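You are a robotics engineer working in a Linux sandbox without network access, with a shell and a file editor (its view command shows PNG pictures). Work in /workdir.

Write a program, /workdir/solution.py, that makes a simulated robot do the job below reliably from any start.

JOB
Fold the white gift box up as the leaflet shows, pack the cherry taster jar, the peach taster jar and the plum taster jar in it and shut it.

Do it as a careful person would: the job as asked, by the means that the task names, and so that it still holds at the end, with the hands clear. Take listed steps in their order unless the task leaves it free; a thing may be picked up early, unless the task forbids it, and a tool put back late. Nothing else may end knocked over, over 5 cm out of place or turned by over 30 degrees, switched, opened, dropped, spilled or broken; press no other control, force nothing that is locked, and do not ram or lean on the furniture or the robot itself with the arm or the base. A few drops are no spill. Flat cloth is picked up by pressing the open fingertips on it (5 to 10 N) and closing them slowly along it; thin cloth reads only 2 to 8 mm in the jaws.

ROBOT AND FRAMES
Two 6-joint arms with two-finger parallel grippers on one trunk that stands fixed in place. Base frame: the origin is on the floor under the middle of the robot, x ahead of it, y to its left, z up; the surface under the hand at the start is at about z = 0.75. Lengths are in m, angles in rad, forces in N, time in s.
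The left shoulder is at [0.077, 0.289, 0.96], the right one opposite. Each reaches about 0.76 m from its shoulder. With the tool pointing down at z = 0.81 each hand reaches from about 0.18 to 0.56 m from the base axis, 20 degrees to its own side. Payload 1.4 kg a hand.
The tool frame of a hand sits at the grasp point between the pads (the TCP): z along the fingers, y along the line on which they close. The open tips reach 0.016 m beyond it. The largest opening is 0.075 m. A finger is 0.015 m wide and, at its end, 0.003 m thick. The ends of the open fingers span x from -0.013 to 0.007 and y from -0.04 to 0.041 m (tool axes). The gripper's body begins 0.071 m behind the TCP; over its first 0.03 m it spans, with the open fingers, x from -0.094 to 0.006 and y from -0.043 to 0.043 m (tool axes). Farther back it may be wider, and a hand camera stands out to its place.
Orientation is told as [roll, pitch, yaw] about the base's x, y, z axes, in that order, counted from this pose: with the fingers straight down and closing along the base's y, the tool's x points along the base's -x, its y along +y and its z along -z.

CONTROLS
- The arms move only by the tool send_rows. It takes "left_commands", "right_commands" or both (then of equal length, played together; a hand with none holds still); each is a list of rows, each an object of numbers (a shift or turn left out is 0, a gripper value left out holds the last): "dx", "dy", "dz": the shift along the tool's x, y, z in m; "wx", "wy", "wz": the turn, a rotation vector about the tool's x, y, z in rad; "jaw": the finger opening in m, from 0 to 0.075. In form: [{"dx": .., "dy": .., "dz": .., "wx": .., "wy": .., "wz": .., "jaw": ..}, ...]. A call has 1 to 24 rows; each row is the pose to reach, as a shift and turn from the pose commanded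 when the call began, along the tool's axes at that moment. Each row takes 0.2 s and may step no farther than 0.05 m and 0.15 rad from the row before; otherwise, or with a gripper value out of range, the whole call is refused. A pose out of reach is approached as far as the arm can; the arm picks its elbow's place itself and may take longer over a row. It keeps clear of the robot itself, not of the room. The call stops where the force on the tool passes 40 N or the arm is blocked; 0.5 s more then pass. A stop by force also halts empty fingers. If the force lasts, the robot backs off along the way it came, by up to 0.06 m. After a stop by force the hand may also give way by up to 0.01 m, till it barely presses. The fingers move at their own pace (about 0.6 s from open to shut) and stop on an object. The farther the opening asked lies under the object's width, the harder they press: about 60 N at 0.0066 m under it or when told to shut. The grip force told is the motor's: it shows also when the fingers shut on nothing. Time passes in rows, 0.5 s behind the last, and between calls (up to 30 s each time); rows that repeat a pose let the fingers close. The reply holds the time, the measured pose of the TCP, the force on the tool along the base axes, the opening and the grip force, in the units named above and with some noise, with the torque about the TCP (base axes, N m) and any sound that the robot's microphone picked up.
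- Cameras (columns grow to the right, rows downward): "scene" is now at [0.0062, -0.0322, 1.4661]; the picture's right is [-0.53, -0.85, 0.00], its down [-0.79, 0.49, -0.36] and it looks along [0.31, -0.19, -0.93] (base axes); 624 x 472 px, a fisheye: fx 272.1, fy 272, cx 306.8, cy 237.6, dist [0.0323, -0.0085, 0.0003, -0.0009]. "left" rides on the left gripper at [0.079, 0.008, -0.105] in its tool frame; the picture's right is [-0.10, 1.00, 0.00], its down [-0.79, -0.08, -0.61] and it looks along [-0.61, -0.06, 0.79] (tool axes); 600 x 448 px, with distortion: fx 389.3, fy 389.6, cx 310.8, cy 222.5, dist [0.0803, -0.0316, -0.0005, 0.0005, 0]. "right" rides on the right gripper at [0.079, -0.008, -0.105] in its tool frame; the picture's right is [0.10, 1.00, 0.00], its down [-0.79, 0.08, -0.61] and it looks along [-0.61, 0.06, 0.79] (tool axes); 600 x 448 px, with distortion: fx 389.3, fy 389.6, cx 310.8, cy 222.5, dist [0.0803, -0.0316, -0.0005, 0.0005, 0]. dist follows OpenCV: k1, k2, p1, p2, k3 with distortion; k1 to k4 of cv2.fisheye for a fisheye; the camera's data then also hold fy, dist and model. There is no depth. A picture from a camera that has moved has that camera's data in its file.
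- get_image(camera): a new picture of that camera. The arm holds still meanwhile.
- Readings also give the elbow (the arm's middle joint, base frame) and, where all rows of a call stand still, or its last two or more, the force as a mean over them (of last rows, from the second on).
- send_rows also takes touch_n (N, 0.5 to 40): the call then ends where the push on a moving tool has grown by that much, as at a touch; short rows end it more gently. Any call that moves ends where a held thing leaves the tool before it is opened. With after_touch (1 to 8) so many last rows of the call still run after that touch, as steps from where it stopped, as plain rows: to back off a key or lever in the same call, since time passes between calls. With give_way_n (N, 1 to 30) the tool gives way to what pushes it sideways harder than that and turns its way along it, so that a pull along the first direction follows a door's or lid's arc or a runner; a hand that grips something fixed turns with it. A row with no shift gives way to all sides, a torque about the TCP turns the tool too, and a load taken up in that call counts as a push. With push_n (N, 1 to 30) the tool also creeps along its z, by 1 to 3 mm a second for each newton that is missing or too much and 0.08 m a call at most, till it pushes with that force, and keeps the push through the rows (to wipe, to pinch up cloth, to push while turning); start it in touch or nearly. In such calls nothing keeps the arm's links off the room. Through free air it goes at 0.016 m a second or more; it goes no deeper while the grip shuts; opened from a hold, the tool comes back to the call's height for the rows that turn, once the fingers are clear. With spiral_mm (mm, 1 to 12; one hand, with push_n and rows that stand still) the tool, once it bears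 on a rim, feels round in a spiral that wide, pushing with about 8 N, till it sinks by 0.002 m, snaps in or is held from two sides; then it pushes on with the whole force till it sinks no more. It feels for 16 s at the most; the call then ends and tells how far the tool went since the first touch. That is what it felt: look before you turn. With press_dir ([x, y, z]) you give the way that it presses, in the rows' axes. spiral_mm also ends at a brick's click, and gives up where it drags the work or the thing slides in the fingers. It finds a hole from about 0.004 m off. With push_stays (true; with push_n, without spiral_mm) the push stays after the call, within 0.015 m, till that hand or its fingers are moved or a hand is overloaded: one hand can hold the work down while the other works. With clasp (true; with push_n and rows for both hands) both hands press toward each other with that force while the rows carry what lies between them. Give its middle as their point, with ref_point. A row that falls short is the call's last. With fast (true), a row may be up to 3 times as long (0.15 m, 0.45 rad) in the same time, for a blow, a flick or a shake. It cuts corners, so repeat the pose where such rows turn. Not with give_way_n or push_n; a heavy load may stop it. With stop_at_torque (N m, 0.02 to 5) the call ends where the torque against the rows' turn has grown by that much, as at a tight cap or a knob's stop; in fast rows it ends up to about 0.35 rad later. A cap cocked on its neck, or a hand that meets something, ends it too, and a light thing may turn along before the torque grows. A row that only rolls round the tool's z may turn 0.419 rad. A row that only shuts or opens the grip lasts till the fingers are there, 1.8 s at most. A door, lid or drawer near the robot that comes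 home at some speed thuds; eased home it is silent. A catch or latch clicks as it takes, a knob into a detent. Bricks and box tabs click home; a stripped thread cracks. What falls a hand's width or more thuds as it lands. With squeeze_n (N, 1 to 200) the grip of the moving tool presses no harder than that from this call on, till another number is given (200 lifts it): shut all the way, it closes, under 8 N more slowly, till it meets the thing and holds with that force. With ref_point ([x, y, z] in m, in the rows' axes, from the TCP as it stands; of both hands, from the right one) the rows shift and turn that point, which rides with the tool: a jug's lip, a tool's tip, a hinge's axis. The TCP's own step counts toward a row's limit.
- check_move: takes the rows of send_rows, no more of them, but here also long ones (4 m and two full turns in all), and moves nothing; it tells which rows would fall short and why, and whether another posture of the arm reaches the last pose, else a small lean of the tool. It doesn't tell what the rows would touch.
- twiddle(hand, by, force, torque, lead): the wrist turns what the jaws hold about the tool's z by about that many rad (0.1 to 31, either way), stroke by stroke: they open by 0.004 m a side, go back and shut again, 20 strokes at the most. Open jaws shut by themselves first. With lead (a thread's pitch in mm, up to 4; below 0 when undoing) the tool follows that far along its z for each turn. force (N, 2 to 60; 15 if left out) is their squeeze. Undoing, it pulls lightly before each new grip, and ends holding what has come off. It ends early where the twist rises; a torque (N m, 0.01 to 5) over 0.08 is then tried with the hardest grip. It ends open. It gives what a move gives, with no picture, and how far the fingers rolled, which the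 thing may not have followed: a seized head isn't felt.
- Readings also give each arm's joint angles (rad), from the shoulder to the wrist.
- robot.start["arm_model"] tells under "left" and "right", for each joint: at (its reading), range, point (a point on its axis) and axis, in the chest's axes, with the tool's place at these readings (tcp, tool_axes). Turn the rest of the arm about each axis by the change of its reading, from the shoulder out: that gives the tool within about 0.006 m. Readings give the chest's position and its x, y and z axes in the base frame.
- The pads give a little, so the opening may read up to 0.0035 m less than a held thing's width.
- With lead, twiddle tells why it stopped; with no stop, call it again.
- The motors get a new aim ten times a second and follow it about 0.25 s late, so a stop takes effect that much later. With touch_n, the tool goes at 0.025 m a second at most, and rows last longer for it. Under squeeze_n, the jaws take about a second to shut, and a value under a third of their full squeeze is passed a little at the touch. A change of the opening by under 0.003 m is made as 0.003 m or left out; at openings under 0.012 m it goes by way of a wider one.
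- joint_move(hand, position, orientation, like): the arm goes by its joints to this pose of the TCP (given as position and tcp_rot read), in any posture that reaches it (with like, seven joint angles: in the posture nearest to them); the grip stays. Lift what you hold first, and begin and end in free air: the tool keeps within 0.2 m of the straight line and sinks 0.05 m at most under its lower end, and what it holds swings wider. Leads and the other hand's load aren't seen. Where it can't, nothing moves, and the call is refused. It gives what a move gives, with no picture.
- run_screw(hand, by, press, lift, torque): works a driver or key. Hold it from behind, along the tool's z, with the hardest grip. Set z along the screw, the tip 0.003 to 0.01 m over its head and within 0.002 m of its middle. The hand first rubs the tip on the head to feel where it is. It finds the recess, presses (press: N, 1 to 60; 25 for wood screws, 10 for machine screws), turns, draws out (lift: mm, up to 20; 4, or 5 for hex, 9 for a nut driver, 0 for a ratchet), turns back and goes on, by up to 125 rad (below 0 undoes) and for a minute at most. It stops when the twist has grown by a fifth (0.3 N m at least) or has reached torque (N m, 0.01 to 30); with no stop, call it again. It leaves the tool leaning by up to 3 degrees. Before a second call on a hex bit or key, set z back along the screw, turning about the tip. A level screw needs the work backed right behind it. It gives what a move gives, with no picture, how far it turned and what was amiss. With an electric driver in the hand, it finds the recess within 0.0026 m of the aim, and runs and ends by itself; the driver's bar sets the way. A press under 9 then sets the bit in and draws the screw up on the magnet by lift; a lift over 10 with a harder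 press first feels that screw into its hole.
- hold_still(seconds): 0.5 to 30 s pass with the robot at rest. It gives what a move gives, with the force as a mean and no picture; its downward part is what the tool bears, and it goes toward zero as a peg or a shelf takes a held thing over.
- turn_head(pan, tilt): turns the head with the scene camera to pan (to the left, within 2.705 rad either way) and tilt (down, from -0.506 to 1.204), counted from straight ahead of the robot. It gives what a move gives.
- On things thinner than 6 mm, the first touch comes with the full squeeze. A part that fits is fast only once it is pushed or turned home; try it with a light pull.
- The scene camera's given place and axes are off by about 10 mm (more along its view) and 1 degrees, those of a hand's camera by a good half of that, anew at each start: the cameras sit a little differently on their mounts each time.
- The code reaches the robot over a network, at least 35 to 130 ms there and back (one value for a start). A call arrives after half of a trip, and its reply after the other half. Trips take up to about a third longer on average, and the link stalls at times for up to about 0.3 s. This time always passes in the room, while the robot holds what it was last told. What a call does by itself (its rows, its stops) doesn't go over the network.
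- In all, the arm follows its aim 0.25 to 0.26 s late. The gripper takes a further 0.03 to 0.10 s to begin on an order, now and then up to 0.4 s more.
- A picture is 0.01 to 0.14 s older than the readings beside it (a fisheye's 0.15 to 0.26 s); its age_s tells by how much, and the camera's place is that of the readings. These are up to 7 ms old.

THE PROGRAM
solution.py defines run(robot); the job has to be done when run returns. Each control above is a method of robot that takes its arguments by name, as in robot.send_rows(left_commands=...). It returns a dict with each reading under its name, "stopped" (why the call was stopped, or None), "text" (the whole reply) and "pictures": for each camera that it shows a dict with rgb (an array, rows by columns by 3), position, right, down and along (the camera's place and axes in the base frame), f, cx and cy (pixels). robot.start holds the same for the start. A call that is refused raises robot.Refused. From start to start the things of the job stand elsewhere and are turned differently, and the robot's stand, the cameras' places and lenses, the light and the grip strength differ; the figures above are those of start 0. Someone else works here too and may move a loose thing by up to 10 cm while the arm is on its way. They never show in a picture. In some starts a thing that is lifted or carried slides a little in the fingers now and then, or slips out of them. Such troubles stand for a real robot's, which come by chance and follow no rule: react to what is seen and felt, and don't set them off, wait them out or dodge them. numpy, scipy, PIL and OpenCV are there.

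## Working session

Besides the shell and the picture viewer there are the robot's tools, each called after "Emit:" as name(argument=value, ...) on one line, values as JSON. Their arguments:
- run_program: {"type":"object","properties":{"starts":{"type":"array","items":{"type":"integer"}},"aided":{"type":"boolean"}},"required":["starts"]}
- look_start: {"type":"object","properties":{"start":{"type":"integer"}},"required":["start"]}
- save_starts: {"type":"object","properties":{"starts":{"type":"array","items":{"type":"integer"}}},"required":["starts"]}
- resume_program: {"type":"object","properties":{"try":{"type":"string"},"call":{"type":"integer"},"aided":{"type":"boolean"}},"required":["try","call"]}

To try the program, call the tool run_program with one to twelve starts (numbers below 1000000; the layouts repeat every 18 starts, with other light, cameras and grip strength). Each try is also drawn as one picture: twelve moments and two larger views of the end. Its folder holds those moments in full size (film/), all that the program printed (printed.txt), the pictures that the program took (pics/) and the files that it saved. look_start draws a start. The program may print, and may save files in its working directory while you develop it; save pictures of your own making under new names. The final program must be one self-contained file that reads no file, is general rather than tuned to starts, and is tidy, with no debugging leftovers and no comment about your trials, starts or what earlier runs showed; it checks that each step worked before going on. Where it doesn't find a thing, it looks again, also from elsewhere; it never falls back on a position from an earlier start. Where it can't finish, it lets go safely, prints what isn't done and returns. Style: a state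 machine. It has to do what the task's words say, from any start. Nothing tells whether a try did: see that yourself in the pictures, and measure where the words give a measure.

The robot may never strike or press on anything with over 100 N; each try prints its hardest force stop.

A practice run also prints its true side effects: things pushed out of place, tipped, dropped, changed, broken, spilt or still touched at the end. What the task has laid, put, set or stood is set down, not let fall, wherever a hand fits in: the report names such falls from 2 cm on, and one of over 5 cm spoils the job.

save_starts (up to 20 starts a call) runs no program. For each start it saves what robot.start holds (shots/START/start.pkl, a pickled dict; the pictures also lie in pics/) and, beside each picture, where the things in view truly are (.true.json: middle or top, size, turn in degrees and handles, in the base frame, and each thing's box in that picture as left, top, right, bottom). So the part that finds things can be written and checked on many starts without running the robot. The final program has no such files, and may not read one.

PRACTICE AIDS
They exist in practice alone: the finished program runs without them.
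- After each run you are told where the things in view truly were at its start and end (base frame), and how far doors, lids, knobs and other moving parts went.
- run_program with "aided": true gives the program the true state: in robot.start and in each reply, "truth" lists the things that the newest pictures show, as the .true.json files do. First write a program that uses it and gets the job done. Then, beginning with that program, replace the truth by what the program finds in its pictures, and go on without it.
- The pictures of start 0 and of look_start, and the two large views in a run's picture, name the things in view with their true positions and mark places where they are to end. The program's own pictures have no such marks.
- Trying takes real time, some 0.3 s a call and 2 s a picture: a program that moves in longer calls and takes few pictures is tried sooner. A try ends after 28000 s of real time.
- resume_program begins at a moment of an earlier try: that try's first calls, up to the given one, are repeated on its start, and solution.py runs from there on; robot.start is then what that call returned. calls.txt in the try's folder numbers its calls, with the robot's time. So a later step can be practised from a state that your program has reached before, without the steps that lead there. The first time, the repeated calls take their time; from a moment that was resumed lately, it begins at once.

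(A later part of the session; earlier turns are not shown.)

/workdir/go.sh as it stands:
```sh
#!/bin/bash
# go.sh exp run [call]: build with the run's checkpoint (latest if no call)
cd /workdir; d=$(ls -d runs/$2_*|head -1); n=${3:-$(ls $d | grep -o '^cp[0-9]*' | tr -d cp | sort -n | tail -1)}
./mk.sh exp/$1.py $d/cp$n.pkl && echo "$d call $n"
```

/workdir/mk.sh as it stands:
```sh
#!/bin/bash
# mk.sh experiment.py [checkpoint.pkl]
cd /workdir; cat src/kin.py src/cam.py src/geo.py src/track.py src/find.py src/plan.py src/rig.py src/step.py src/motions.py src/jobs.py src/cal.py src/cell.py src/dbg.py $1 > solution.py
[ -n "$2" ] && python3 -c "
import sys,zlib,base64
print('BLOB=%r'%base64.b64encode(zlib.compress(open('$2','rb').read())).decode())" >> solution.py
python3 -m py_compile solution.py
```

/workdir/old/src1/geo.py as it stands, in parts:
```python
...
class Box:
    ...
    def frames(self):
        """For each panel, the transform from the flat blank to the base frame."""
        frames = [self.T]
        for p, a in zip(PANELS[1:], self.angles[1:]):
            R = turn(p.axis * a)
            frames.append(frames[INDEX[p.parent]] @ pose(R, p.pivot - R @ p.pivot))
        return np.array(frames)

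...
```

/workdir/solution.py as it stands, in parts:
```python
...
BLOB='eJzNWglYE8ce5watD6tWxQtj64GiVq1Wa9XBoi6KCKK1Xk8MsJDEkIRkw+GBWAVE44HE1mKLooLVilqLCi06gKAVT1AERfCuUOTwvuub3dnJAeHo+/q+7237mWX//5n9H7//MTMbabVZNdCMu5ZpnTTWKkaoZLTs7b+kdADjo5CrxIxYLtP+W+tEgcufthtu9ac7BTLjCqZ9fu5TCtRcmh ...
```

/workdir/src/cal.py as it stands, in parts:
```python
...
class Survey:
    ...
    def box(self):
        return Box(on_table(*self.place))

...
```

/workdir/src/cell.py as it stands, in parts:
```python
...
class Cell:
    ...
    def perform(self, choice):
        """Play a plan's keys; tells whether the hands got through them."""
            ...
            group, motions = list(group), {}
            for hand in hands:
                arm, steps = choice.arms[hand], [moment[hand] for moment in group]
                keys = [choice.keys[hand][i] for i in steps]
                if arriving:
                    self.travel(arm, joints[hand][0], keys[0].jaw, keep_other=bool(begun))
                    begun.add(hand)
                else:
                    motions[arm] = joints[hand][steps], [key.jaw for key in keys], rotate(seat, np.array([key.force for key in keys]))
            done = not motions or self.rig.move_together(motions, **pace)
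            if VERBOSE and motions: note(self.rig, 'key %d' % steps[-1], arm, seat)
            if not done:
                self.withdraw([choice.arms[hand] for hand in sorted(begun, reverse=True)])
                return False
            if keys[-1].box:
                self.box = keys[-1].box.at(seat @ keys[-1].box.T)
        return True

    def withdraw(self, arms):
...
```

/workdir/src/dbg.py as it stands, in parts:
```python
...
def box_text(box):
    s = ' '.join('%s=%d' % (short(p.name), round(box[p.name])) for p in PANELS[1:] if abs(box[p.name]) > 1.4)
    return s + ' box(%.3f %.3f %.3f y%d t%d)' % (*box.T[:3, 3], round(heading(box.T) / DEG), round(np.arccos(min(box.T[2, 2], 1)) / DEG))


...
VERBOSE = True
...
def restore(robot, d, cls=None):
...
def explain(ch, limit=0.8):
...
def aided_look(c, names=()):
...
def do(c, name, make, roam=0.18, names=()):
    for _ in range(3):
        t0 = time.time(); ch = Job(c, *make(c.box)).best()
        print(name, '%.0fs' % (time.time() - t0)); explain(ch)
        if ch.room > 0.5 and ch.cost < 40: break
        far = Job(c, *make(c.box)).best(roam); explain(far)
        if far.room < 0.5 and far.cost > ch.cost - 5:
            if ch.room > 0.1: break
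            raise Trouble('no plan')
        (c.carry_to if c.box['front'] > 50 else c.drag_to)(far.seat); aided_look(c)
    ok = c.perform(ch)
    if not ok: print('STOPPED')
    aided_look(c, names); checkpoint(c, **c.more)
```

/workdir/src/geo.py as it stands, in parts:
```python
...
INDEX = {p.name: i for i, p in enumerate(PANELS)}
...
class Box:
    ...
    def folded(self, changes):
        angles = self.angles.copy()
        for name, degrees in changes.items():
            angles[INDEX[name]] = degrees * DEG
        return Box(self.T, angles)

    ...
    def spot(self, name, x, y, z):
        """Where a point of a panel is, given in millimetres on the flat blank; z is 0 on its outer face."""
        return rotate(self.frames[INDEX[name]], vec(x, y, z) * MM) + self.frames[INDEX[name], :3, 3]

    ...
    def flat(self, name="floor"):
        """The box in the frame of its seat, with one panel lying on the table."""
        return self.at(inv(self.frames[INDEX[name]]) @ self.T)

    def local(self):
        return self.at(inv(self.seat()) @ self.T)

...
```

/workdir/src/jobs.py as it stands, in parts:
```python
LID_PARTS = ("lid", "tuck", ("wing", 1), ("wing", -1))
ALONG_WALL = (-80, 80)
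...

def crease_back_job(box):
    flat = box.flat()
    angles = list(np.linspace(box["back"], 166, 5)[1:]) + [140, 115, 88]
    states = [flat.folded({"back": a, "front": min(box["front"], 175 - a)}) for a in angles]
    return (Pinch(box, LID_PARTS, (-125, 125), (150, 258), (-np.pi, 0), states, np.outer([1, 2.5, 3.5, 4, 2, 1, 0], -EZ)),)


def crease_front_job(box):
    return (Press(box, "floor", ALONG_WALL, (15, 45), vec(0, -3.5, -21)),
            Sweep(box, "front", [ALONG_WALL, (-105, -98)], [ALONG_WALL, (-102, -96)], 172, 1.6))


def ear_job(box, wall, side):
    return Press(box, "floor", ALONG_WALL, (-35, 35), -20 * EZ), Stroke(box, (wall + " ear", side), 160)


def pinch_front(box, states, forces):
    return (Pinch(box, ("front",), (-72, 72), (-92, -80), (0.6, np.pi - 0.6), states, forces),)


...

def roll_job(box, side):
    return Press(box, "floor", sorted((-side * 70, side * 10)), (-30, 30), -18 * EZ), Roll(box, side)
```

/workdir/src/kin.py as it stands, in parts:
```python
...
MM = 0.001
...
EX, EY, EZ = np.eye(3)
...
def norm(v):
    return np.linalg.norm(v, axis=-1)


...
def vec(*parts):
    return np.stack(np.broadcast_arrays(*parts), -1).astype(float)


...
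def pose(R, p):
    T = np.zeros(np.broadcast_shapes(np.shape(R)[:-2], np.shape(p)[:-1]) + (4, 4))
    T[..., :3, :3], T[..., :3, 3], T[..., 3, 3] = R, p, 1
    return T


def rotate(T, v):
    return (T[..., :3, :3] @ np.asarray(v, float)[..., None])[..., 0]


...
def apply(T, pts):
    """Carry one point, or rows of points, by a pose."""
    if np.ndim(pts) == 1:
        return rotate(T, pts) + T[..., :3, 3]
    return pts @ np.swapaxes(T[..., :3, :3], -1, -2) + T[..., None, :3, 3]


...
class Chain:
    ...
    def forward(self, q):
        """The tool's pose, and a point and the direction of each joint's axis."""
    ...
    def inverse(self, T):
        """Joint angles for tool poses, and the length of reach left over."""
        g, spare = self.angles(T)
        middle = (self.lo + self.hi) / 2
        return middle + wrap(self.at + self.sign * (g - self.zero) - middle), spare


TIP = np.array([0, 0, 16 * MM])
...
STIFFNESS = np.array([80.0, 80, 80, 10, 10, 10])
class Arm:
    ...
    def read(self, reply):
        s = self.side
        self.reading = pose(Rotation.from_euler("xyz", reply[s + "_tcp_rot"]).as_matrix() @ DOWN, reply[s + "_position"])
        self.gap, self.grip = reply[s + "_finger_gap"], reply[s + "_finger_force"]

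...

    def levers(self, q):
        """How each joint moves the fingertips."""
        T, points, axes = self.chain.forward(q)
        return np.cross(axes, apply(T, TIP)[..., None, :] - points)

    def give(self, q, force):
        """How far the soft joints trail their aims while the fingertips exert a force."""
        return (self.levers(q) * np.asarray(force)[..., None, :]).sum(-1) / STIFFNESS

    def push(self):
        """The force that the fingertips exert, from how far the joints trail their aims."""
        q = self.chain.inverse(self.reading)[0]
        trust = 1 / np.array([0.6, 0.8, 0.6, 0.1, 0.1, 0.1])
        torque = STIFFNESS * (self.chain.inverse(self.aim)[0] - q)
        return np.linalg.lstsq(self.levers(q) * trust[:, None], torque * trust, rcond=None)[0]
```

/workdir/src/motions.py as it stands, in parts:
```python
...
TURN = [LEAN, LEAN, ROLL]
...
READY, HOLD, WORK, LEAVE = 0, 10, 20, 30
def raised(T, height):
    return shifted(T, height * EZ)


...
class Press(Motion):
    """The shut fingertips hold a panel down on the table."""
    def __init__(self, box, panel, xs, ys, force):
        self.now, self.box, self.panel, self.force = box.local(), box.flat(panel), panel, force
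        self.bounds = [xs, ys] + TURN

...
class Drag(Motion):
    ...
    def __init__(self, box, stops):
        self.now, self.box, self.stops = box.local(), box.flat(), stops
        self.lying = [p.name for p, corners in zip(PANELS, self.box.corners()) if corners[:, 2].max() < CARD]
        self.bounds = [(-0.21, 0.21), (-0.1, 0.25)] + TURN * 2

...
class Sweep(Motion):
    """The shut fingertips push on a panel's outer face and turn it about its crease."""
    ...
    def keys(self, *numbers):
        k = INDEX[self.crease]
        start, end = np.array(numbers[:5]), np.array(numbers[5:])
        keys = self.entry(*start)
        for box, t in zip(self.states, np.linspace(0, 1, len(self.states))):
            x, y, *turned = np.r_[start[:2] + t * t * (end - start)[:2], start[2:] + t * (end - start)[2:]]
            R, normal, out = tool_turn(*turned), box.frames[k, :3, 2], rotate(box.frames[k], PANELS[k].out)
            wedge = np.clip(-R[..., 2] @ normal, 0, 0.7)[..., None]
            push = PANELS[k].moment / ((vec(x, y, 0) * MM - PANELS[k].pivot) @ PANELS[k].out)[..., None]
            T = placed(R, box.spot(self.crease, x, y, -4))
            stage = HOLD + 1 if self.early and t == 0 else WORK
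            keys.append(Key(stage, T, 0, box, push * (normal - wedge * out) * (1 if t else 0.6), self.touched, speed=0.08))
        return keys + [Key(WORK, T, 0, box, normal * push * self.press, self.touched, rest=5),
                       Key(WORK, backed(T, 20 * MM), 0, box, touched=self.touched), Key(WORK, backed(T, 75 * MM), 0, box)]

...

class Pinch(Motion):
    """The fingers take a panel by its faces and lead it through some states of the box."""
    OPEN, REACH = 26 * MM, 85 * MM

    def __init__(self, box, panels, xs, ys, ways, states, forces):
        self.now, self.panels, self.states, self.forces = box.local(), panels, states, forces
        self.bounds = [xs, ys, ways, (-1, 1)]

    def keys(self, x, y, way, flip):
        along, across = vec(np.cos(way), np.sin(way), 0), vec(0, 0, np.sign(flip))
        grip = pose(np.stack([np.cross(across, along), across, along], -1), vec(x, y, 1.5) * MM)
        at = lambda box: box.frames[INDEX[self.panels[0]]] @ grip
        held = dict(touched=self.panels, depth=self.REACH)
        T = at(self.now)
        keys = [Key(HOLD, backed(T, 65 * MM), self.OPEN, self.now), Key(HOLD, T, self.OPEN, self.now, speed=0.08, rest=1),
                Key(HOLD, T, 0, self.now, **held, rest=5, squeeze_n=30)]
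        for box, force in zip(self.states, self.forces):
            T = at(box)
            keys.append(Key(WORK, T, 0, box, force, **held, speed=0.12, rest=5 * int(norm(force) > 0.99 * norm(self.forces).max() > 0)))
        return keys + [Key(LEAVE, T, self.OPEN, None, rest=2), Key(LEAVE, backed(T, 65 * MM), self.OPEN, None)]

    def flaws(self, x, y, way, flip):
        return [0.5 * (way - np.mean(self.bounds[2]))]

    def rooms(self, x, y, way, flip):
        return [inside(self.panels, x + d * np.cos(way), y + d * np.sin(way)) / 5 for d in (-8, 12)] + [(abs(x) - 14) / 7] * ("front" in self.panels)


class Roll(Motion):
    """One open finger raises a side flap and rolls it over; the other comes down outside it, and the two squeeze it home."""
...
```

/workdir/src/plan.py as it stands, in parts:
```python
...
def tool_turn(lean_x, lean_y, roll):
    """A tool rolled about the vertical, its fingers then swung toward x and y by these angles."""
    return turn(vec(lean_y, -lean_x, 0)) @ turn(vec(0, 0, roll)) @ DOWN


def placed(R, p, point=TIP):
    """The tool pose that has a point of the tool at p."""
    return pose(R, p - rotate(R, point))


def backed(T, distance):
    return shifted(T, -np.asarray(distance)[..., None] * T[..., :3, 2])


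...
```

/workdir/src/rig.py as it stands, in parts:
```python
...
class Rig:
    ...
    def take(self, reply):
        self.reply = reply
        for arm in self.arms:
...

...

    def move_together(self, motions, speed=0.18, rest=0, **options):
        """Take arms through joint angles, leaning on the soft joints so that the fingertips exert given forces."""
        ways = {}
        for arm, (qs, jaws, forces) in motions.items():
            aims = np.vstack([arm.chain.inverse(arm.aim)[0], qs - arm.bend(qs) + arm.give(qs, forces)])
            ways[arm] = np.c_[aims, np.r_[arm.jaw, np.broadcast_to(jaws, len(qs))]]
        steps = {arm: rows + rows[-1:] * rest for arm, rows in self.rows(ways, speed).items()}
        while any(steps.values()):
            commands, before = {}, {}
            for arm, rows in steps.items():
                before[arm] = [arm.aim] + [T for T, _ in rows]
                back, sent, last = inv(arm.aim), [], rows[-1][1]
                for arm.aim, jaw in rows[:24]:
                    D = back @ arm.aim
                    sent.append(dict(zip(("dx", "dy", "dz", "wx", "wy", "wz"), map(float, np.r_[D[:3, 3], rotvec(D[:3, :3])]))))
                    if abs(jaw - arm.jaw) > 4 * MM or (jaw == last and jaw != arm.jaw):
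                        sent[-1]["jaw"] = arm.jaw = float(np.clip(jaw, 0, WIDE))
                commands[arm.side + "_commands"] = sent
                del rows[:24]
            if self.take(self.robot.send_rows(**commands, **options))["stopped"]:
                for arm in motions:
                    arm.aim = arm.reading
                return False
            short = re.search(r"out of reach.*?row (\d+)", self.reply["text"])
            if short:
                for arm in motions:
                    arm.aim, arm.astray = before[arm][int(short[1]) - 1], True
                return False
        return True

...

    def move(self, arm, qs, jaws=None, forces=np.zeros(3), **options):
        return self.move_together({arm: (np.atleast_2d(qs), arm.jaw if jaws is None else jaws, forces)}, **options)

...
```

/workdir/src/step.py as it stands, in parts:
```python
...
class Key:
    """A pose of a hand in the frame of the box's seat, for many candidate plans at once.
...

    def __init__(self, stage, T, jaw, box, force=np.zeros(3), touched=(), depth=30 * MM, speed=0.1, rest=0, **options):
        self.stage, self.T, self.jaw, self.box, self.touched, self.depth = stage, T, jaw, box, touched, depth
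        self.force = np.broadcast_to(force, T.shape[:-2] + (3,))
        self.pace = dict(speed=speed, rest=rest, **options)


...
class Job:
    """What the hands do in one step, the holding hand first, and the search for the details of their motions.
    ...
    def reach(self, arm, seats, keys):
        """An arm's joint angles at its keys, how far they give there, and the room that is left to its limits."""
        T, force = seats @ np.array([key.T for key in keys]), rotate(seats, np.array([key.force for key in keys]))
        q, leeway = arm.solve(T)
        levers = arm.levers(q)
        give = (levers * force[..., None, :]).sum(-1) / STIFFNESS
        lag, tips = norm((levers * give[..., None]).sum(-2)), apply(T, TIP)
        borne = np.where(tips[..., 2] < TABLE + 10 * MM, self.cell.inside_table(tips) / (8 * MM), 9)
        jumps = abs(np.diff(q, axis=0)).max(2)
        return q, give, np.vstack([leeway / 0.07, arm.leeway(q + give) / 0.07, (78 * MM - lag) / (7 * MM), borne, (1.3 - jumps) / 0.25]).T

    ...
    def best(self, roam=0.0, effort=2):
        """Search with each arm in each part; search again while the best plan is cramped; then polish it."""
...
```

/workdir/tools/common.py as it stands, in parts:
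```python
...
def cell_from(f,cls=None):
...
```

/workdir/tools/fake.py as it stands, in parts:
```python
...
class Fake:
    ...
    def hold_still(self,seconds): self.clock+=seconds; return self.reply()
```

```bash
cd /workdir && python3 - <<'E'
s=open('/workdir/src/motions.py').read()
def rep(a,b):
    global s
    assert a in s,a
    s=s.replace(a,b)
rep('''    def __init__(self, box, panels, xs, ys, ways, states, forces):
        self.now, self.panels, self.states, self.forces = box.local(), panels, states, forces
''','''    def __init__(self, box, panels, xs, ys, ways, states, forces, stage=WORK):
        self.now, self.panels, self.states, self.forces, self.stage = box.local(), panels, states, forces, stage
''')
rep("keys.append(Key(WORK, T, 0, box, force, **held","keys.append(Key(self.stage, T, 0, box, force, **held")
rep("return keys + [Key(LEAVE, T, self.OPEN, None, rest=2),","return keys + [Key(LEAVE, T, 0, None, **held), Key(LEAVE, T, self.OPEN, None, rest=2),")
open('/workdir/src/motions.py','w').write(s)
s=open('/workdir/src/jobs.py').read()
s+='''

def first_roll_job(box, side):
    ear = ("back ear", -side)
    upright = box.flat().folded({"back": 92})
    states = [upright.folded({"back": (box["back"] + 92) / 2}), upright]
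    ways = sorted((-np.pi / 2, -np.pi / 2 + side * 1.0))
    return Pinch(box, (ear,), sorted((-side * 104, -side * 128)), (70, 95), ways, states, np.outer([3, 15], -EZ), HOLD + 1), Roll(upright, side)
'''
open('/workdir/src/jobs.py','w').write(s)
E
cat > tools/t11.py <<'E'
exec(open('/workdir/tools/common.py').read())
c=cell_from('runs/042_start2/cp331.pkl'); print(box_text(c.box))
for side in (1,-1):
  for roam in (0,0.18,0.18):
    t0=time.time(); ch=Job(c,*first_roll_job(c.box,side)).best(roam); print(side,roam,'%.1fs'%(time.time()-t0)); explain(ch)
E
OMP_NUM_THREADS=1 python3 tools/t11.py
```

```text
F=80 B=61 L=14 rfe=94 rbe=89 rO=27 lfe=94 lbe=88 lO=25 box(0.359 0.145 0.751 y-72 t0)
1 0 7.7s
  r cost 5774.5 room -8.55 flaws 0.4 seat 0.0; 0.4 lag -8.5; 0.7 obst -1.8 b58; 1.8 lee 0.7; 0 own; 0.3 box(h0) 0.2 b39; 0.4 box(h0) -0.5 b34; 1.0 box(h0) -0.5 b34; 1.0 arms 0.6; 1.1 box(h0) -0.5 b34; 1.1 arms -0.1; 1.2 box(h0) -0.5 b34; 1.2 arms 0.8; 1.3 box(h0) -0.5 b34; 1.4 box(h0) -0.5 b34; 1.5 bo
  x -128 95 -0.57 -0.16 -8.53 -0.20 0.20 0.14 -0.66 0.36 0.14 -1.26
1 0.18 8.7s
  r cost 518.8 room -0.30 flaws 1.0 seat 0.9; 0 own; 0.0 box(h0) -0.1 b52; 0.1 box(h0) 0.1 b56; 0.2 box(h0) 0.1 b56; 0.3 box(h0) 0.1 b56; 0.4 box(h0) 0.1 b56; 1.0 box(h0) 0.1 b56; 1.1 box(h0) 0.1 b56; 1.2 box(h0) 0.1 b56; 1.3 box(h0) 0.1 b56; 1.4 box(h0) 0.1 b56; 1.5 box(h0) 0.1 b56; 1.6 box(h0) 0.1 b
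  x -115 95 -1.45 0.35 -12 0.50 -0.15 0.02 -0.81 0.41 0.12 1.26
1 0.18 5.6s
  r cost 519.2 room -0.30 flaws 0.7 seat 0.9; 0 own; 0.0 box(h0) -0.1 b52; 0.1 box(h0) 0.1 b56; 0.2 box(h0) 0.1 b56; 0.3 box(h0) 0.1 b56; 0.4 box(h0) 0.1 b56; 1.0 box(h0) 0.1 b56; 1.1 box(h0) 0.1 b56; 1.2 box(h0) 0.1 b56; 1.3 box(h0) 0.1 b56; 1.4 box(h0) 0.1 b56; 1.5 box(h0) 0.1 b56; 1.6 box(h0) 0.1 b
  x -115 95 -1.45 0.09 -12 0.13 0.04 0.02 -0.93 0.41 0.12 1.26
-1 0 7.0s
  r cost 5164.8 room -6.52 flaws 0.4 seat 0.0; 0.4 lag -6.5; 1.13 obst -2.6 b58; 0 own; 0.1 box(h0) -1.3 b17; 0.2 box(h0) -1.3 b17; 0.3 box(h0) -1.3 b17; 0.4 box(h0) -1.3 b17; 1.0 box(h0) -1.3 b17; 1.1 box(h0) -1.3 b17; 1.2 box(h0) -1.3 b17; 1.2 box(h1) 0.8 b1; 1.3 box(h0) -1.3 b17; 1.4 box(h0) -1.3 b
  x 128 95 -2.38 0.49 3.79 0.42 0.48 0.86 0.17 0.36 0.14 -1.26
-1 0.18 7.5s
  l cost 512.0 room -0.30 flaws 0.8 seat 0.7; 0 own; 0.0 box(h0) -0.1 b50; 0.1 box(h0) 0.1 b56; 0.2 box(h0) 0.1 b56; 0.3 box(h0) 0.1 b56; 0.4 box(h0) 0.1 b56; 1.0 box(h0) 0.1 b56; 1.1 box(h0) 0.1 b56; 1.2 box(h0) 0.1 b56; 1.3 box(h0) 0.1 b56; 1.4 box(h0) 0.1 b56; 1.5 box(h0) 0.1 b56; 1.6 box(h0) 0.1 b
  x 115 95 -1.69 -0.33 -11 0.32 0.01 0.02 -0.04 0.38 0.15 1.26
-1 0.18 7.6s
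  r cost 495.3 room -0.08 flaws 1.9 seat 1.6; 1.0 obst 0.8 b17; 0 own; 0.0 box(h0) -0.1 b50; 0.1 box(h0) 0.1 b56; 0.2 box(h0) 0.1 b56; 0.3 box(h0) 0.1 b56; 0.4 box(h0) 0.1 b56; 1.0 box(h0) 0.1 b56; 1.1 box(h0) 0.1 b56; 1.2 box(h0) 0.1 b56; 1.3 box(h0) 0.1 b56; 1.4 box(h0) 0.1 b56; 1.5 box(h0) 0.1 b56;
  x 115 95 -1.69 -0.85 -19 0.27 0.90 0.68 0.43 0.37 0.15 -2.65
```

```bash
cd /workdir && cat >> src/motions.py <<'E'


class Dab(Motion):
    """The shut fingertips come down on a panel's outer face and follow it through some states with downward forces."""

    def __init__(self, panel, xs, ys, states, forces, touched):
        self.panel, self.states, self.forces, self.touched = panel, states, forces, touched
        self.bounds = [xs, ys] + TURN

    def keys(self, x, y, *turned):
        R, first = tool_turn(*turned), self.states[0]
        at = lambda box, gap: placed(R, box.spot(self.panel, x, y, 0) + gap * MM * EZ)
        keys = [Key(WORK, at(first, 45), 0, first), Key(WORK, at(first, 8), 0, first, speed=0.08)]
        for box, force in zip(self.states, self.forces):
            keys.append(Key(WORK, at(box, 3), 0, box, -force * EZ, self.touched, speed=0.06, rest=5 * (force == max(self.forces))))
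        return keys + [Key(WORK, at(box, 45), 0, box)]

    def flaws(self, x, y, lean_x, lean_y, roll):
        return [1.5 * lean_x, 1.5 * lean_y]
E
python3 - <<'E'
s=open('/workdir/src/jobs.py').read()
a=s.index("def crease_back_job"); b=s.index("def ear_job")
s=s[:a]+'''def crease_back_job(box):
    flat = box.flat()
    state = lambda back, lid: flat.folded({"back": back, "lid": lid})
    swing = [state(a, box["lid"] + 20 * t) for a, t in zip(np.linspace(box["back"], 136, 4)[1:], (0.7, 1, 1))]
    pressed = [state(a, lid) for a, lid in ((136, 20), (150, 10), (165, 0), (150, 5), (136, 10))]
    return (Pinch(box, LID_PARTS, (-125, 125), (200, 258), (-np.pi, 0), swing, np.outer([1, 2.5, 4], -EZ), HOLD + 1,
                  after=[state(110, 5), state(88, 5)]),
            Dab("lid", (-65, 65), (119, 123), pressed, [4, 12, 20, 5, 1], ("lid", "back")))


def crease_front_job(box):
    return (Press(box, "floor", ALONG_WALL, (15, 45), vec(0, -3.5, -21)),
            Sweep(box, "front", [ALONG_WALL, (-105, -98)], [ALONG_WALL, (-102, -96)], 168, 2.8))


'''+s[b:s.index("\n\ndef first_roll_job")]
open('/workdir/src/jobs.py','w').write(s)
s=open('/workdir/src/motions.py').read()
def rep(a,b):
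    global s
    assert a in s,a
    s=s.replace(a,b)
rep('''forces, stage=WORK):
        self.now, self.panels, self.states, self.forces, self.stage = box.local(), panels, states, forces, stage
''','''forces, stage=WORK, after=()):
        self.now, self.panels, self.states, self.forces, self.stage, self.after = box.local(), panels, states, forces, stage, after
''')
rep("        return keys + [Key(LEAVE, T, 0, None, **held), Key(LEAVE, T, self.OPEN, None, rest=2),","""        for box in self.after:
            T = at(box)
            keys.append(Key(LEAVE, T, 0, box, **held, speed=0.12))
        return keys + [Key(LEAVE, T, self.OPEN, None, rest=2),""")
open('/workdir/src/motions.py','w').write(s)
E
cat > tools/t11.py <<'E'
exec(open('/workdir/tools/common.py').read())
c=cell_from('runs/038_start2/cp151.pkl'); print(box_text(c.box))
for roam in (0,0.18,0.18):
    t0=time.time(); ch=Job(c,*crease_back_job(c.box)).best(roam); print(roam,'%.1fs'%(time.time()-t0)); explain(ch)
E
OMP_NUM_THREADS=1 python3 tools/t11.py
```

```text
F=23 B=48 TK=2 box(0.408 0.034 0.750 y38 t0)
0 3.6s
  r cost 395.2 room -1.08 flaws 0.5 seat 0.0; 0.1 obst 0.3 b58; 1.4 lag -0.1; 1.4 obst 0.8 b59; 0 own; 0.6 box(h1) -1.1 b28
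  x -51 256 -0.92 -0.37 65 123 -0.39 -0.15 -1.07 0.41 0.03 0.66
0.18 3.6s
  r cost 182.2 room -0.68 flaws 2.2 seat 1.1; 0.5 lee 0.8; 0.1 obst 0.3 b61; 1.4 lag 0.5; 1.2 box(h1) 0.5 b52; 1.5 box(h1) 0.3 b52; 1.6 box(h1) -0.7 b52; 0.6 box(h1) -0.4 b38
  x -54 222 -0.20 -0.33 65 123 -0.78 0.38 -2.72 0.40 0.15 1.69
0.18 2.8s
  r cost 133.8 room -0.31 flaws 1.3 seat 1.0; 0.5 lee 0.7; 0.1 obst 0.2 b49; 1.4 lag 0.4; 1.6 box(h1) 0.0 b50; 0.6 box(h1) -0.3 b21
  x -56 238 -0.17 -0.98 65 123 -0.29 0.53 0.08 0.40 0.14 1.67
```

```bash
cd /workdir && cat > exp/e24.py <<'E'
def run(robot):
    global VERBOSE
    c=restore(robot,BLOB); VERBOSE=1
    for press in (1.6,3.0):
        def job(box):
            return (Press(box, "floor", ALONG_WALL, (15, 45), vec(0, -3.5, -21)),
            Sweep(box, "front", [ALONG_WALL, (-105, -98)], [ALONG_WALL, (-102, -96)], 168, press))
        ch=Job(c,*job(c.box)).best(); explain(ch)
        c.perform(ch); aided_look(c)
E
./go.sh e24 038 188
```

```text
runs/038_start2 call 188
```

Emit:
resume_program(try="038_start2", call=188, aided=true)

```text
start 2: the program ran to its end; ended at 608 s after 29 calls; force stops 0; side effects: none; picture: runs/043_start2/film.png
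truly, at the start (base frame, m): white gift box middle [0.389, 0.171, 0.751], turned -64.0 degrees; cherry taster jar middle [0.385, -0.25, 0.773], turned -68.0 degrees; white gift box inside top [0.393, 0.173, 0.753], turned -64.0 degrees; peach taster jar middle [0.459, -0.22, 0.773], turned -68.0 degrees; plum taster jar middle [0.533, -0.189, 0.773], turned -68.0 degrees; white gift box front wall middle [0.315, 0.136, 0.751], turned to 0.0 degrees (shut 90.0, open 0.0); white gift box right front ear middle [0.365, 0.035, 0.751], turned to -0.0 degrees (shut 90.0, open 0.0); white gift box left front ear middle [0.267, 0.238, 0.751], turned to -0.0 degrees (shut 90.0, open 0.0); white gift box right outer wall middle [0.443, 0.06, 0.751], turned to -0.0 degrees (shut 90.0, open 0.0); white gift box left outer wall middle [0.335, 0.283, 0.751], turned to -0.0 degrees (shut 90.0, open 0.0); white gift box back wall middle [0.463, 0.207, 0.751], turned to -0.0 degrees (shut 90.0, open 0.0); white gift box right wall top middle [0.458, 0.029, 0.751], turned to -0.0 degrees (shut 90.0, open 0.0); white gift box left wall top middle [0.32, 0.313, 0.751], turned to -0.0 degrees (shut 90.0, open 0.0); white gift box right back ear middle [0.51, 0.105, 0.751], turned to 0.0 degrees (shut 90.0, open 0.0); white gift box right inner wall middle [0.472, 0.0, 0.751], turned to -0.0 degrees (shut 90.0, open 0.0); white gift box left back ear middle [0.412, 0.308, 0.751], turned to 0.0 degrees (shut 90.0, open 0.0)
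truly, at the end (base frame, m): white gift box middle [0.437, 0.05, 0.751], turned -5.0 degrees; cherry taster jar middle [0.385, -0.25, 0.773], turned -68.0 degrees; white gift box inside top [0.437, 0.054, 0.753], turned -5.0 degrees; peach taster jar middle [0.459, -0.22, 0.773], turned -68.0 degrees; plum taster jar middle [0.533, -0.189, 0.773], turned -68.0 degrees; white gift box left lid wing middle [0.34, 0.136, 0.859], turned to 0.1 degrees (shut 90.0, open 0.0); white gift box tuck flap middle [0.444, 0.133, 0.935], turned to -0.2 degrees (shut 90.0, open 0.0); white gift box front wall middle [0.432, 0.001, 0.782], turned to 92.9 degrees (shut 90.0, open 0.0); white gift box left back ear middle [0.33, 0.122, 0.779], turned to -1.3 degrees (shut 90.0, open 0.0); taster jar tray middle [0.459, -0.22, 0.755], turned -68.0 degrees; white gift box lid middle [0.444, 0.126, 0.859], turned to 13.9 degrees (shut 90.0, open 0.0); white gift box left front ear middle [0.324, -0.004, 0.781], turned to -39.4 degrees (shut 90.0, open 0.0); white gift box left wall top middle [0.279, 0.065, 0.752], turned to 0.2 degrees (shut 90.0, open 0.0); white gift box left outer wall middle [0.313, 0.062, 0.752], turned to 0.0 degrees (shut 90.0, open 0.0); white gift box left inner wall middle [0.247, 0.068, 0.752], turned to 0.0 degrees (shut 90.0, open 0.0); white gift box right front ear middle [0.537, -0.024, 0.781], turned to -39.4 degrees (shut 90.0, open 0.0)
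truly, parts that move: white gift box front wall turns from 90 (shut) to 0 (open) degrees: 0 at the start, 0 to 160.6 on the way, 92.9 at the end; white gift box right front ear turns from 90 (shut) to 0 (open) degrees: -0 at the start, -76.1 to -0 on the way, -39.4 at the end; white gift box left front ear turns from 90 (shut) to 0 (open) degrees: -0 at the start, -76.1 to 0.4 on the way, -39.4 at the end; white gift box right outer wall turns from 90 (shut) to 0 (open) degrees: -0 at the start, -0 to 0.7 on the way, 0 at the end; white gift box left outer wall turns from 90 (shut) to 0 (open) degrees: -0 at the start, -0 to 0.2 on the way, 0 at the end; white gift box back wall turns from 90 (shut) to 0 (open) degrees: -0 at the start, -0 to 70.9 on the way, 70.9 at the end; white gift box right wall top turns from 90 (shut) to 0 (open) degrees: -0 at the start, -0 to -0 on the way, -0 at the end; white gift box left wall top turns from 90 (shut) to 0 (open) degrees: -0 at the start, -0 to 0.2 on the way, 0.2 at the end
  l cost 8.6 room 0.63 flaws 3.6 seat 0.0; 1.2 box(h1) 0.6 b23
  x -43 19 -0.09 0.04 -0.08 -77 -105 0.06 0.83 0.32 -80 -102 -0.15 1.00 2.76 0.44 0.05 -0.08
539 key 1 l -44,17,10 F 0,0,-1 g0 | F=24 B=71 L=14 (436 50 y-6 t0) 
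540 key 2 l -43,13,-2 F 2,-3,-18 g0 | F=24 B=71 L=14 (436 50 y-6 t0) 
551 key 7 r -76,-6,31 F 2,11,-14 g0 | F=148 B=71 L=14 lfe=-29 rfe=-29 (436 50 y-6 t0) 
553 key 8 r -77,-3,22 F 0,4,-12 g0 | F=158 B=71 L=14 lfe=-68 rfe=-68 (436 50 y-6 t0) 
555 key 10 r -70,-65,56 F 0,-1,1 g0 | F=86 B=71 L=14 lfe=-33 (436 50 y-6 t0) 
556 key 4 l -43,16,39 F 0,0,2 g0 | F=85 B=71 L=14 lfe=-33 (436 50 y-6 t0) 
look 202: F=85 B=71 L=14 rfe=-68 lfe=-32 lbe=-2 box(0.427 0.047 0.750 y-6 t0) share 0.88 off [-0.1 -0.   0.4 -0.9  0.6  0.4]
  l cost 15.0 room 0.76 flaws 5.9 seat 0.0; 0.2 lag 0.8; 1.7 lag 0.8; 1.2 obst 0.8 b46; 1.4 arms 0.8
  x -80 36 0.63 0.10 -0.76 -44 -105 -0.62 0.51 -1.56 -19 -102 -0.33 0.47 1.42 0.43 0.05 -0.11
579 key 1 l -82,36,9 F 1,0,-2 g0 | F=85 B=71 L=14 lfe=-33 (436 50 y-6 t0) 
581 key 2 l -87,28,1 F 3,-4,-21 g0 | F=85 B=71 L=14 lfe=-33 (436 50 y-6 t0) 
594 key 6 r -33,-8,19 F 1,2,-8 g0 | F=157 B=71 L=14 lfe=-66 rfe=-66 (436 50 y-6 t0) 
596 key 7 r -33,-7,14 F 1,5,-19 g0 | F=161 B=71 L=14 lfe=-76 rfe=-76 (436 50 y-6 t0) 
598 key 9 r 2,-35,77 F 0,0,1 g0 | F=94 B=71 L=14 lfe=-39 rfe=-39 (436 50 y-5 t0) 
600 key 4 l -98,29,37 F 0,0,0 g0 | F=93 B=71 L=14 lfe=-39 rfe=-39 (437 50 y-5 t0) 
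look 217: F=93 B=71 L=14 rfe=-39 lfe=-39 lbe=-1 box(0.428 0.048 0.750 y-6 t0) share 0.85 off [ 0.1 -0.1 -0.3 -1.4  1.2 -0.4]
```

```bash
cd /workdir && python3 - <<'E'
def edit(f,*pairs):
    s=open('/workdir/src/'+f).read()
    for a,b in zip(pairs[::2],pairs[1::2]):
        assert a in s,(f,a)
        s=s.replace(a,b)
    open('/workdir/src/'+f,'w').write(s)
open('/workdir/tools/edit.py','w').write('''def edit(f,*pairs):
    s=open('/workdir/src/'+f).read()
    for a,b in zip(pairs[::2],pairs[1::2]):
        assert a in s,(f,a)
        s=s.replace(a,b)
    open('/workdir/src/'+f,'w').write(s)
def cut(f,a,b,new):
    s=open('/workdir/src/'+f).read()
    i=s.index(a); j=len(s) if b is None else s.index(b,i)
    open('/workdir/src/'+f,'w').write(s[:i]+new+s[j:])
''')
exec(open('/workdir/tools/edit.py').read())
cut('kin.py','    def levers(self, q):',None,'''    def levers(self, q):
        """How each joint moves and turns the fingertips."""
        T, points, axes = self.chain.forward(q)
        return np.concatenate([np.cross(axes, apply(T, TIP)[..., None, :] - points), axes], -1)

    def give(self, q, load):
        """How far the soft joints trail their aims while the fingertips exert a force and a torque."""
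        return (self.levers(q) * load[..., None, :]).sum(-1) / STIFFNESS

    def push(self):
        """The force that the fingertips exert, from how far the joints trail their aims."""
        q = self.chain.inverse(self.reading)[0]
        trust = 1 / np.array([0.6, 0.8, 0.6, 0.1, 0.1, 0.1])
        torque = STIFFNESS * (self.chain.inverse(self.aim)[0] - q)
        return np.linalg.lstsq(self.levers(q)[:, :3] * trust[:, None], torque * trust, rcond=None)[0]
''')
edit('rig.py','def move_together(self, motions, speed=0.18, rest=0, **options):','def move_together(self, motions, speed=0.18, rest=0, dwell=0, **options):',
 'for arm, (qs, jaws, forces) in','for arm, (qs, jaws, loads) in','arm.give(qs, forces)','arm.give(qs, loads)','exert given forces','exert given loads',
 '''                return False
        return True
''','''                return False
        if dwell:
            self.take(self.robot.hold_still(seconds=dwell))
        return True
''','jaws=None, forces=np.zeros(3), **options','jaws=None, **options','else jaws, forces)','else jaws, np.zeros(6))')
edit('step.py','force=np.zeros(3), touched=(), depth=30 * MM, speed=0.1, rest=0, **options):','force=np.zeros(3), touched=(), depth=30 * MM, torque=np.zeros(3), speed=0.1, rest=0, **options):',
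 '''        self.force = np.broadcast_to(force, T.shape[:-2] + (3,))
        self.pace = dict(speed=speed, rest=rest, **options)
''','''        self.force, self.torque = (np.broadcast_to(v, T.shape[:-2] + (3,)) for v in (force, torque))
        self.pace = dict(speed=speed, rest=rest, **options)

    def load(self, seat):
        return np.concatenate([rotate(seat, self.force), rotate(seat, self.torque)], -1)
''','''        T, force = seats @ np.array([key.T for key in keys]), rotate(seats, np.array([key.force for key in keys]))
''','''        T, load = seats @ np.array([key.T for key in keys]), np.array([key.load(seats) for key in keys])
''','(levers * force[..., None, :])','(levers * load[..., None, :])','norm((levers * give[..., None]).sum(-2))','norm((levers[..., :3] * give[..., None]).sum(-2))')
edit('cell.py','rotate(seat, np.array([key.force for key in keys]))','np.array([key.load(seat) for key in keys])')
cut('motions.py','class Pinch(Motion)','    def flaws(self, x, y, way, flip)','''class Pinch(Motion):
    """The fingers take a panel by its faces and lead it through some states of the box.

    Each stop is a state, a force, the point where that acts (None: at the fingers) and how long to stay.
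    """
    OPEN, REACH = 26 * MM, 85 * MM

    def __init__(self, box, panels, xs, ys, ways, stops, stage=WORK):
        self.now, self.panels, self.stops, self.stage = box.local(), panels, stops, stage
        self.bounds = [xs, ys, ways, (-1, 1)]

    def keys(self, x, y, way, flip):
        along, across = vec(np.cos(way), np.sin(way), 0), vec(0, 0, np.sign(flip))
        grip = pose(np.stack([np.cross(across, along), across, along], -1), vec(x, y, 1.5) * MM)
        at = lambda box: box.frames[INDEX[self.panels[0]]] @ grip
        held = dict(touched=self.panels, depth=self.REACH)
        T = at(self.now)
        keys = [Key(HOLD, backed(T, 65 * MM), self.OPEN, self.now), Key(HOLD, T, self.OPEN, self.now, speed=0.08, rest=1),
                Key(HOLD, T, 0, self.now, **held, rest=5, squeeze_n=40)]
        for box, force, point, dwell in self.stops:
            T = at(box)
            torque = np.zeros(3) if point is None else np.cross(point - apply(T, TIP), force)
            keys.append(Key(self.stage, T, 0, box, force, **held, torque=torque, speed=0.12, dwell=dwell))
        return keys + [Key(LEAVE, T, self.OPEN, None, rest=2), Key(LEAVE, backed(T, 65 * MM), self.OPEN, None)]

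''')
cut('motions.py','\n\nclass Dab',None,'')
cut('jobs.py','def crease_back_job','def crease_front_job','''def crease_back_job(box):
    stops = []
    for back, along, down in ((80, 0.7, 3), (105, 1.3, 5), (130, 1.3, 7), (156, 0.5, 9), (125, 0.5, 3), (90, 0, 1)):
        state = box.flat().folded({"back": back, "lid": 8 if down > 1 else 2})
        stops.append((state, vec(0, -along, -down), state.spot("lid", 0, 126, 0), 15 * (down == 9)))
    return (Pinch(box, LID_PARTS, (-110, 110), (150, 210), (-np.pi, 0), stops),)


''')
cut('jobs.py','def pinch_front','def roll_job','''def pinch_front(box, states, downs, xs=(-72, 72)):
    stops = [(state, -down * EZ, None, 0) for state, down in zip(states, downs)]
    return (Pinch(box, ("front",), xs, (-92, -80), (0.6, np.pi - 0.6), stops),)


def carry_job(box, stops):
    flat = box.flat()
    states = [flat.at(raised(stop, 28 * MM)) for stop in stops]
    if box["front"] < 60:
        states = [(state, 0 * EZ, None, 0) for state in states] + [(flat.at(stops[-1]), -EZ, None, 0)]
        return (Pinch(box, LID_PARTS, (-110, 110), (150, 250), (-np.pi, 0), states),)
    states += [flat.at(stops[-1]).folded({"front": a}) for a in (90, 86)]
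    return pinch_front(box, states, [0] * len(stops) + [1.5, 1.5])


def tilt_job(box, side):
    outer = ("outer", side)
    angles = list(np.linspace(box[outer], 62, 4)[1:]) + [30]
    states = [box.folded({outer: a, "front": 86}).flat(outer) for a in angles] + [box.folded({outer: 30, "front": a}).flat() for a in (90, 86)]
    return pinch_front(box, states, [3.5, 4, 4.5, 1, 1, 1], sorted((side * 25, side * 72)))


def right_back_job(box):
    stops = [(box.flat().folded({"back": a, "lid": box["lid"] + extra}), -EZ, None, 0) for a, extra in ((93, 10), (86, 0))]
    return (Pinch(box, LID_PARTS, (-110, 110), (150, 250), (-np.pi, 0), stops),)


''')
edit('jobs.py','168, 2.8))','168, 2.2))')
edit('motions.py','normal * push * self.press, self.touched, rest=5),','normal * push * self.press, self.touched, rest=5, dwell=12 * (self.press > 1)),')
edit('dbg.py',"(c.carry_to if c.box['front'] > 50 else c.drag_to)","(c.carry_to if c.box['back'] > 35 else c.drag_to)")
E
cat > tools/t11.py <<'E'
exec(open('/workdir/tools/common.py').read())
c=cell_from('runs/038_start2/cp151.pkl'); print(box_text(c.box))
for roam in (0,0.18,0.18,0.18):
    t0=time.time(); ch=Job(c,*crease_back_job(c.box)).best(roam); print(roam,'%.1fs'%(time.time()-t0)); explain(ch)
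E
OMP_NUM_THREADS=1 python3 tools/t11.py
```

```text
F=23 B=48 TK=2 box(0.408 0.034 0.750 y38 t0)
0 1.5s
  r cost 223.9 room -1.19 flaws 0.1 seat 0.0; 0.0 lee 0.8; 0.6 obst -1.2 b50
  x -67 210 -1.06 -0.19 0.41 0.03 0.66
0.18 1.0s
  l cost 1.9 room 1.11 flaws 0.3 seat 1.1
  x 67 194 -2.58 0.51 0.49 0.07 2.16
0.18 1.5s
  l cost 1.4 room 1.29 flaws 0.2 seat 0.9
  x -66 199 -0.67 -0.99 0.43 0.13 -0.21
0.18 0.8s
  l cost 1.4 room 1.28 flaws 0.2 seat 0.9
  x -66 199 -0.66 -0.96 0.43 0.12 -0.21
```

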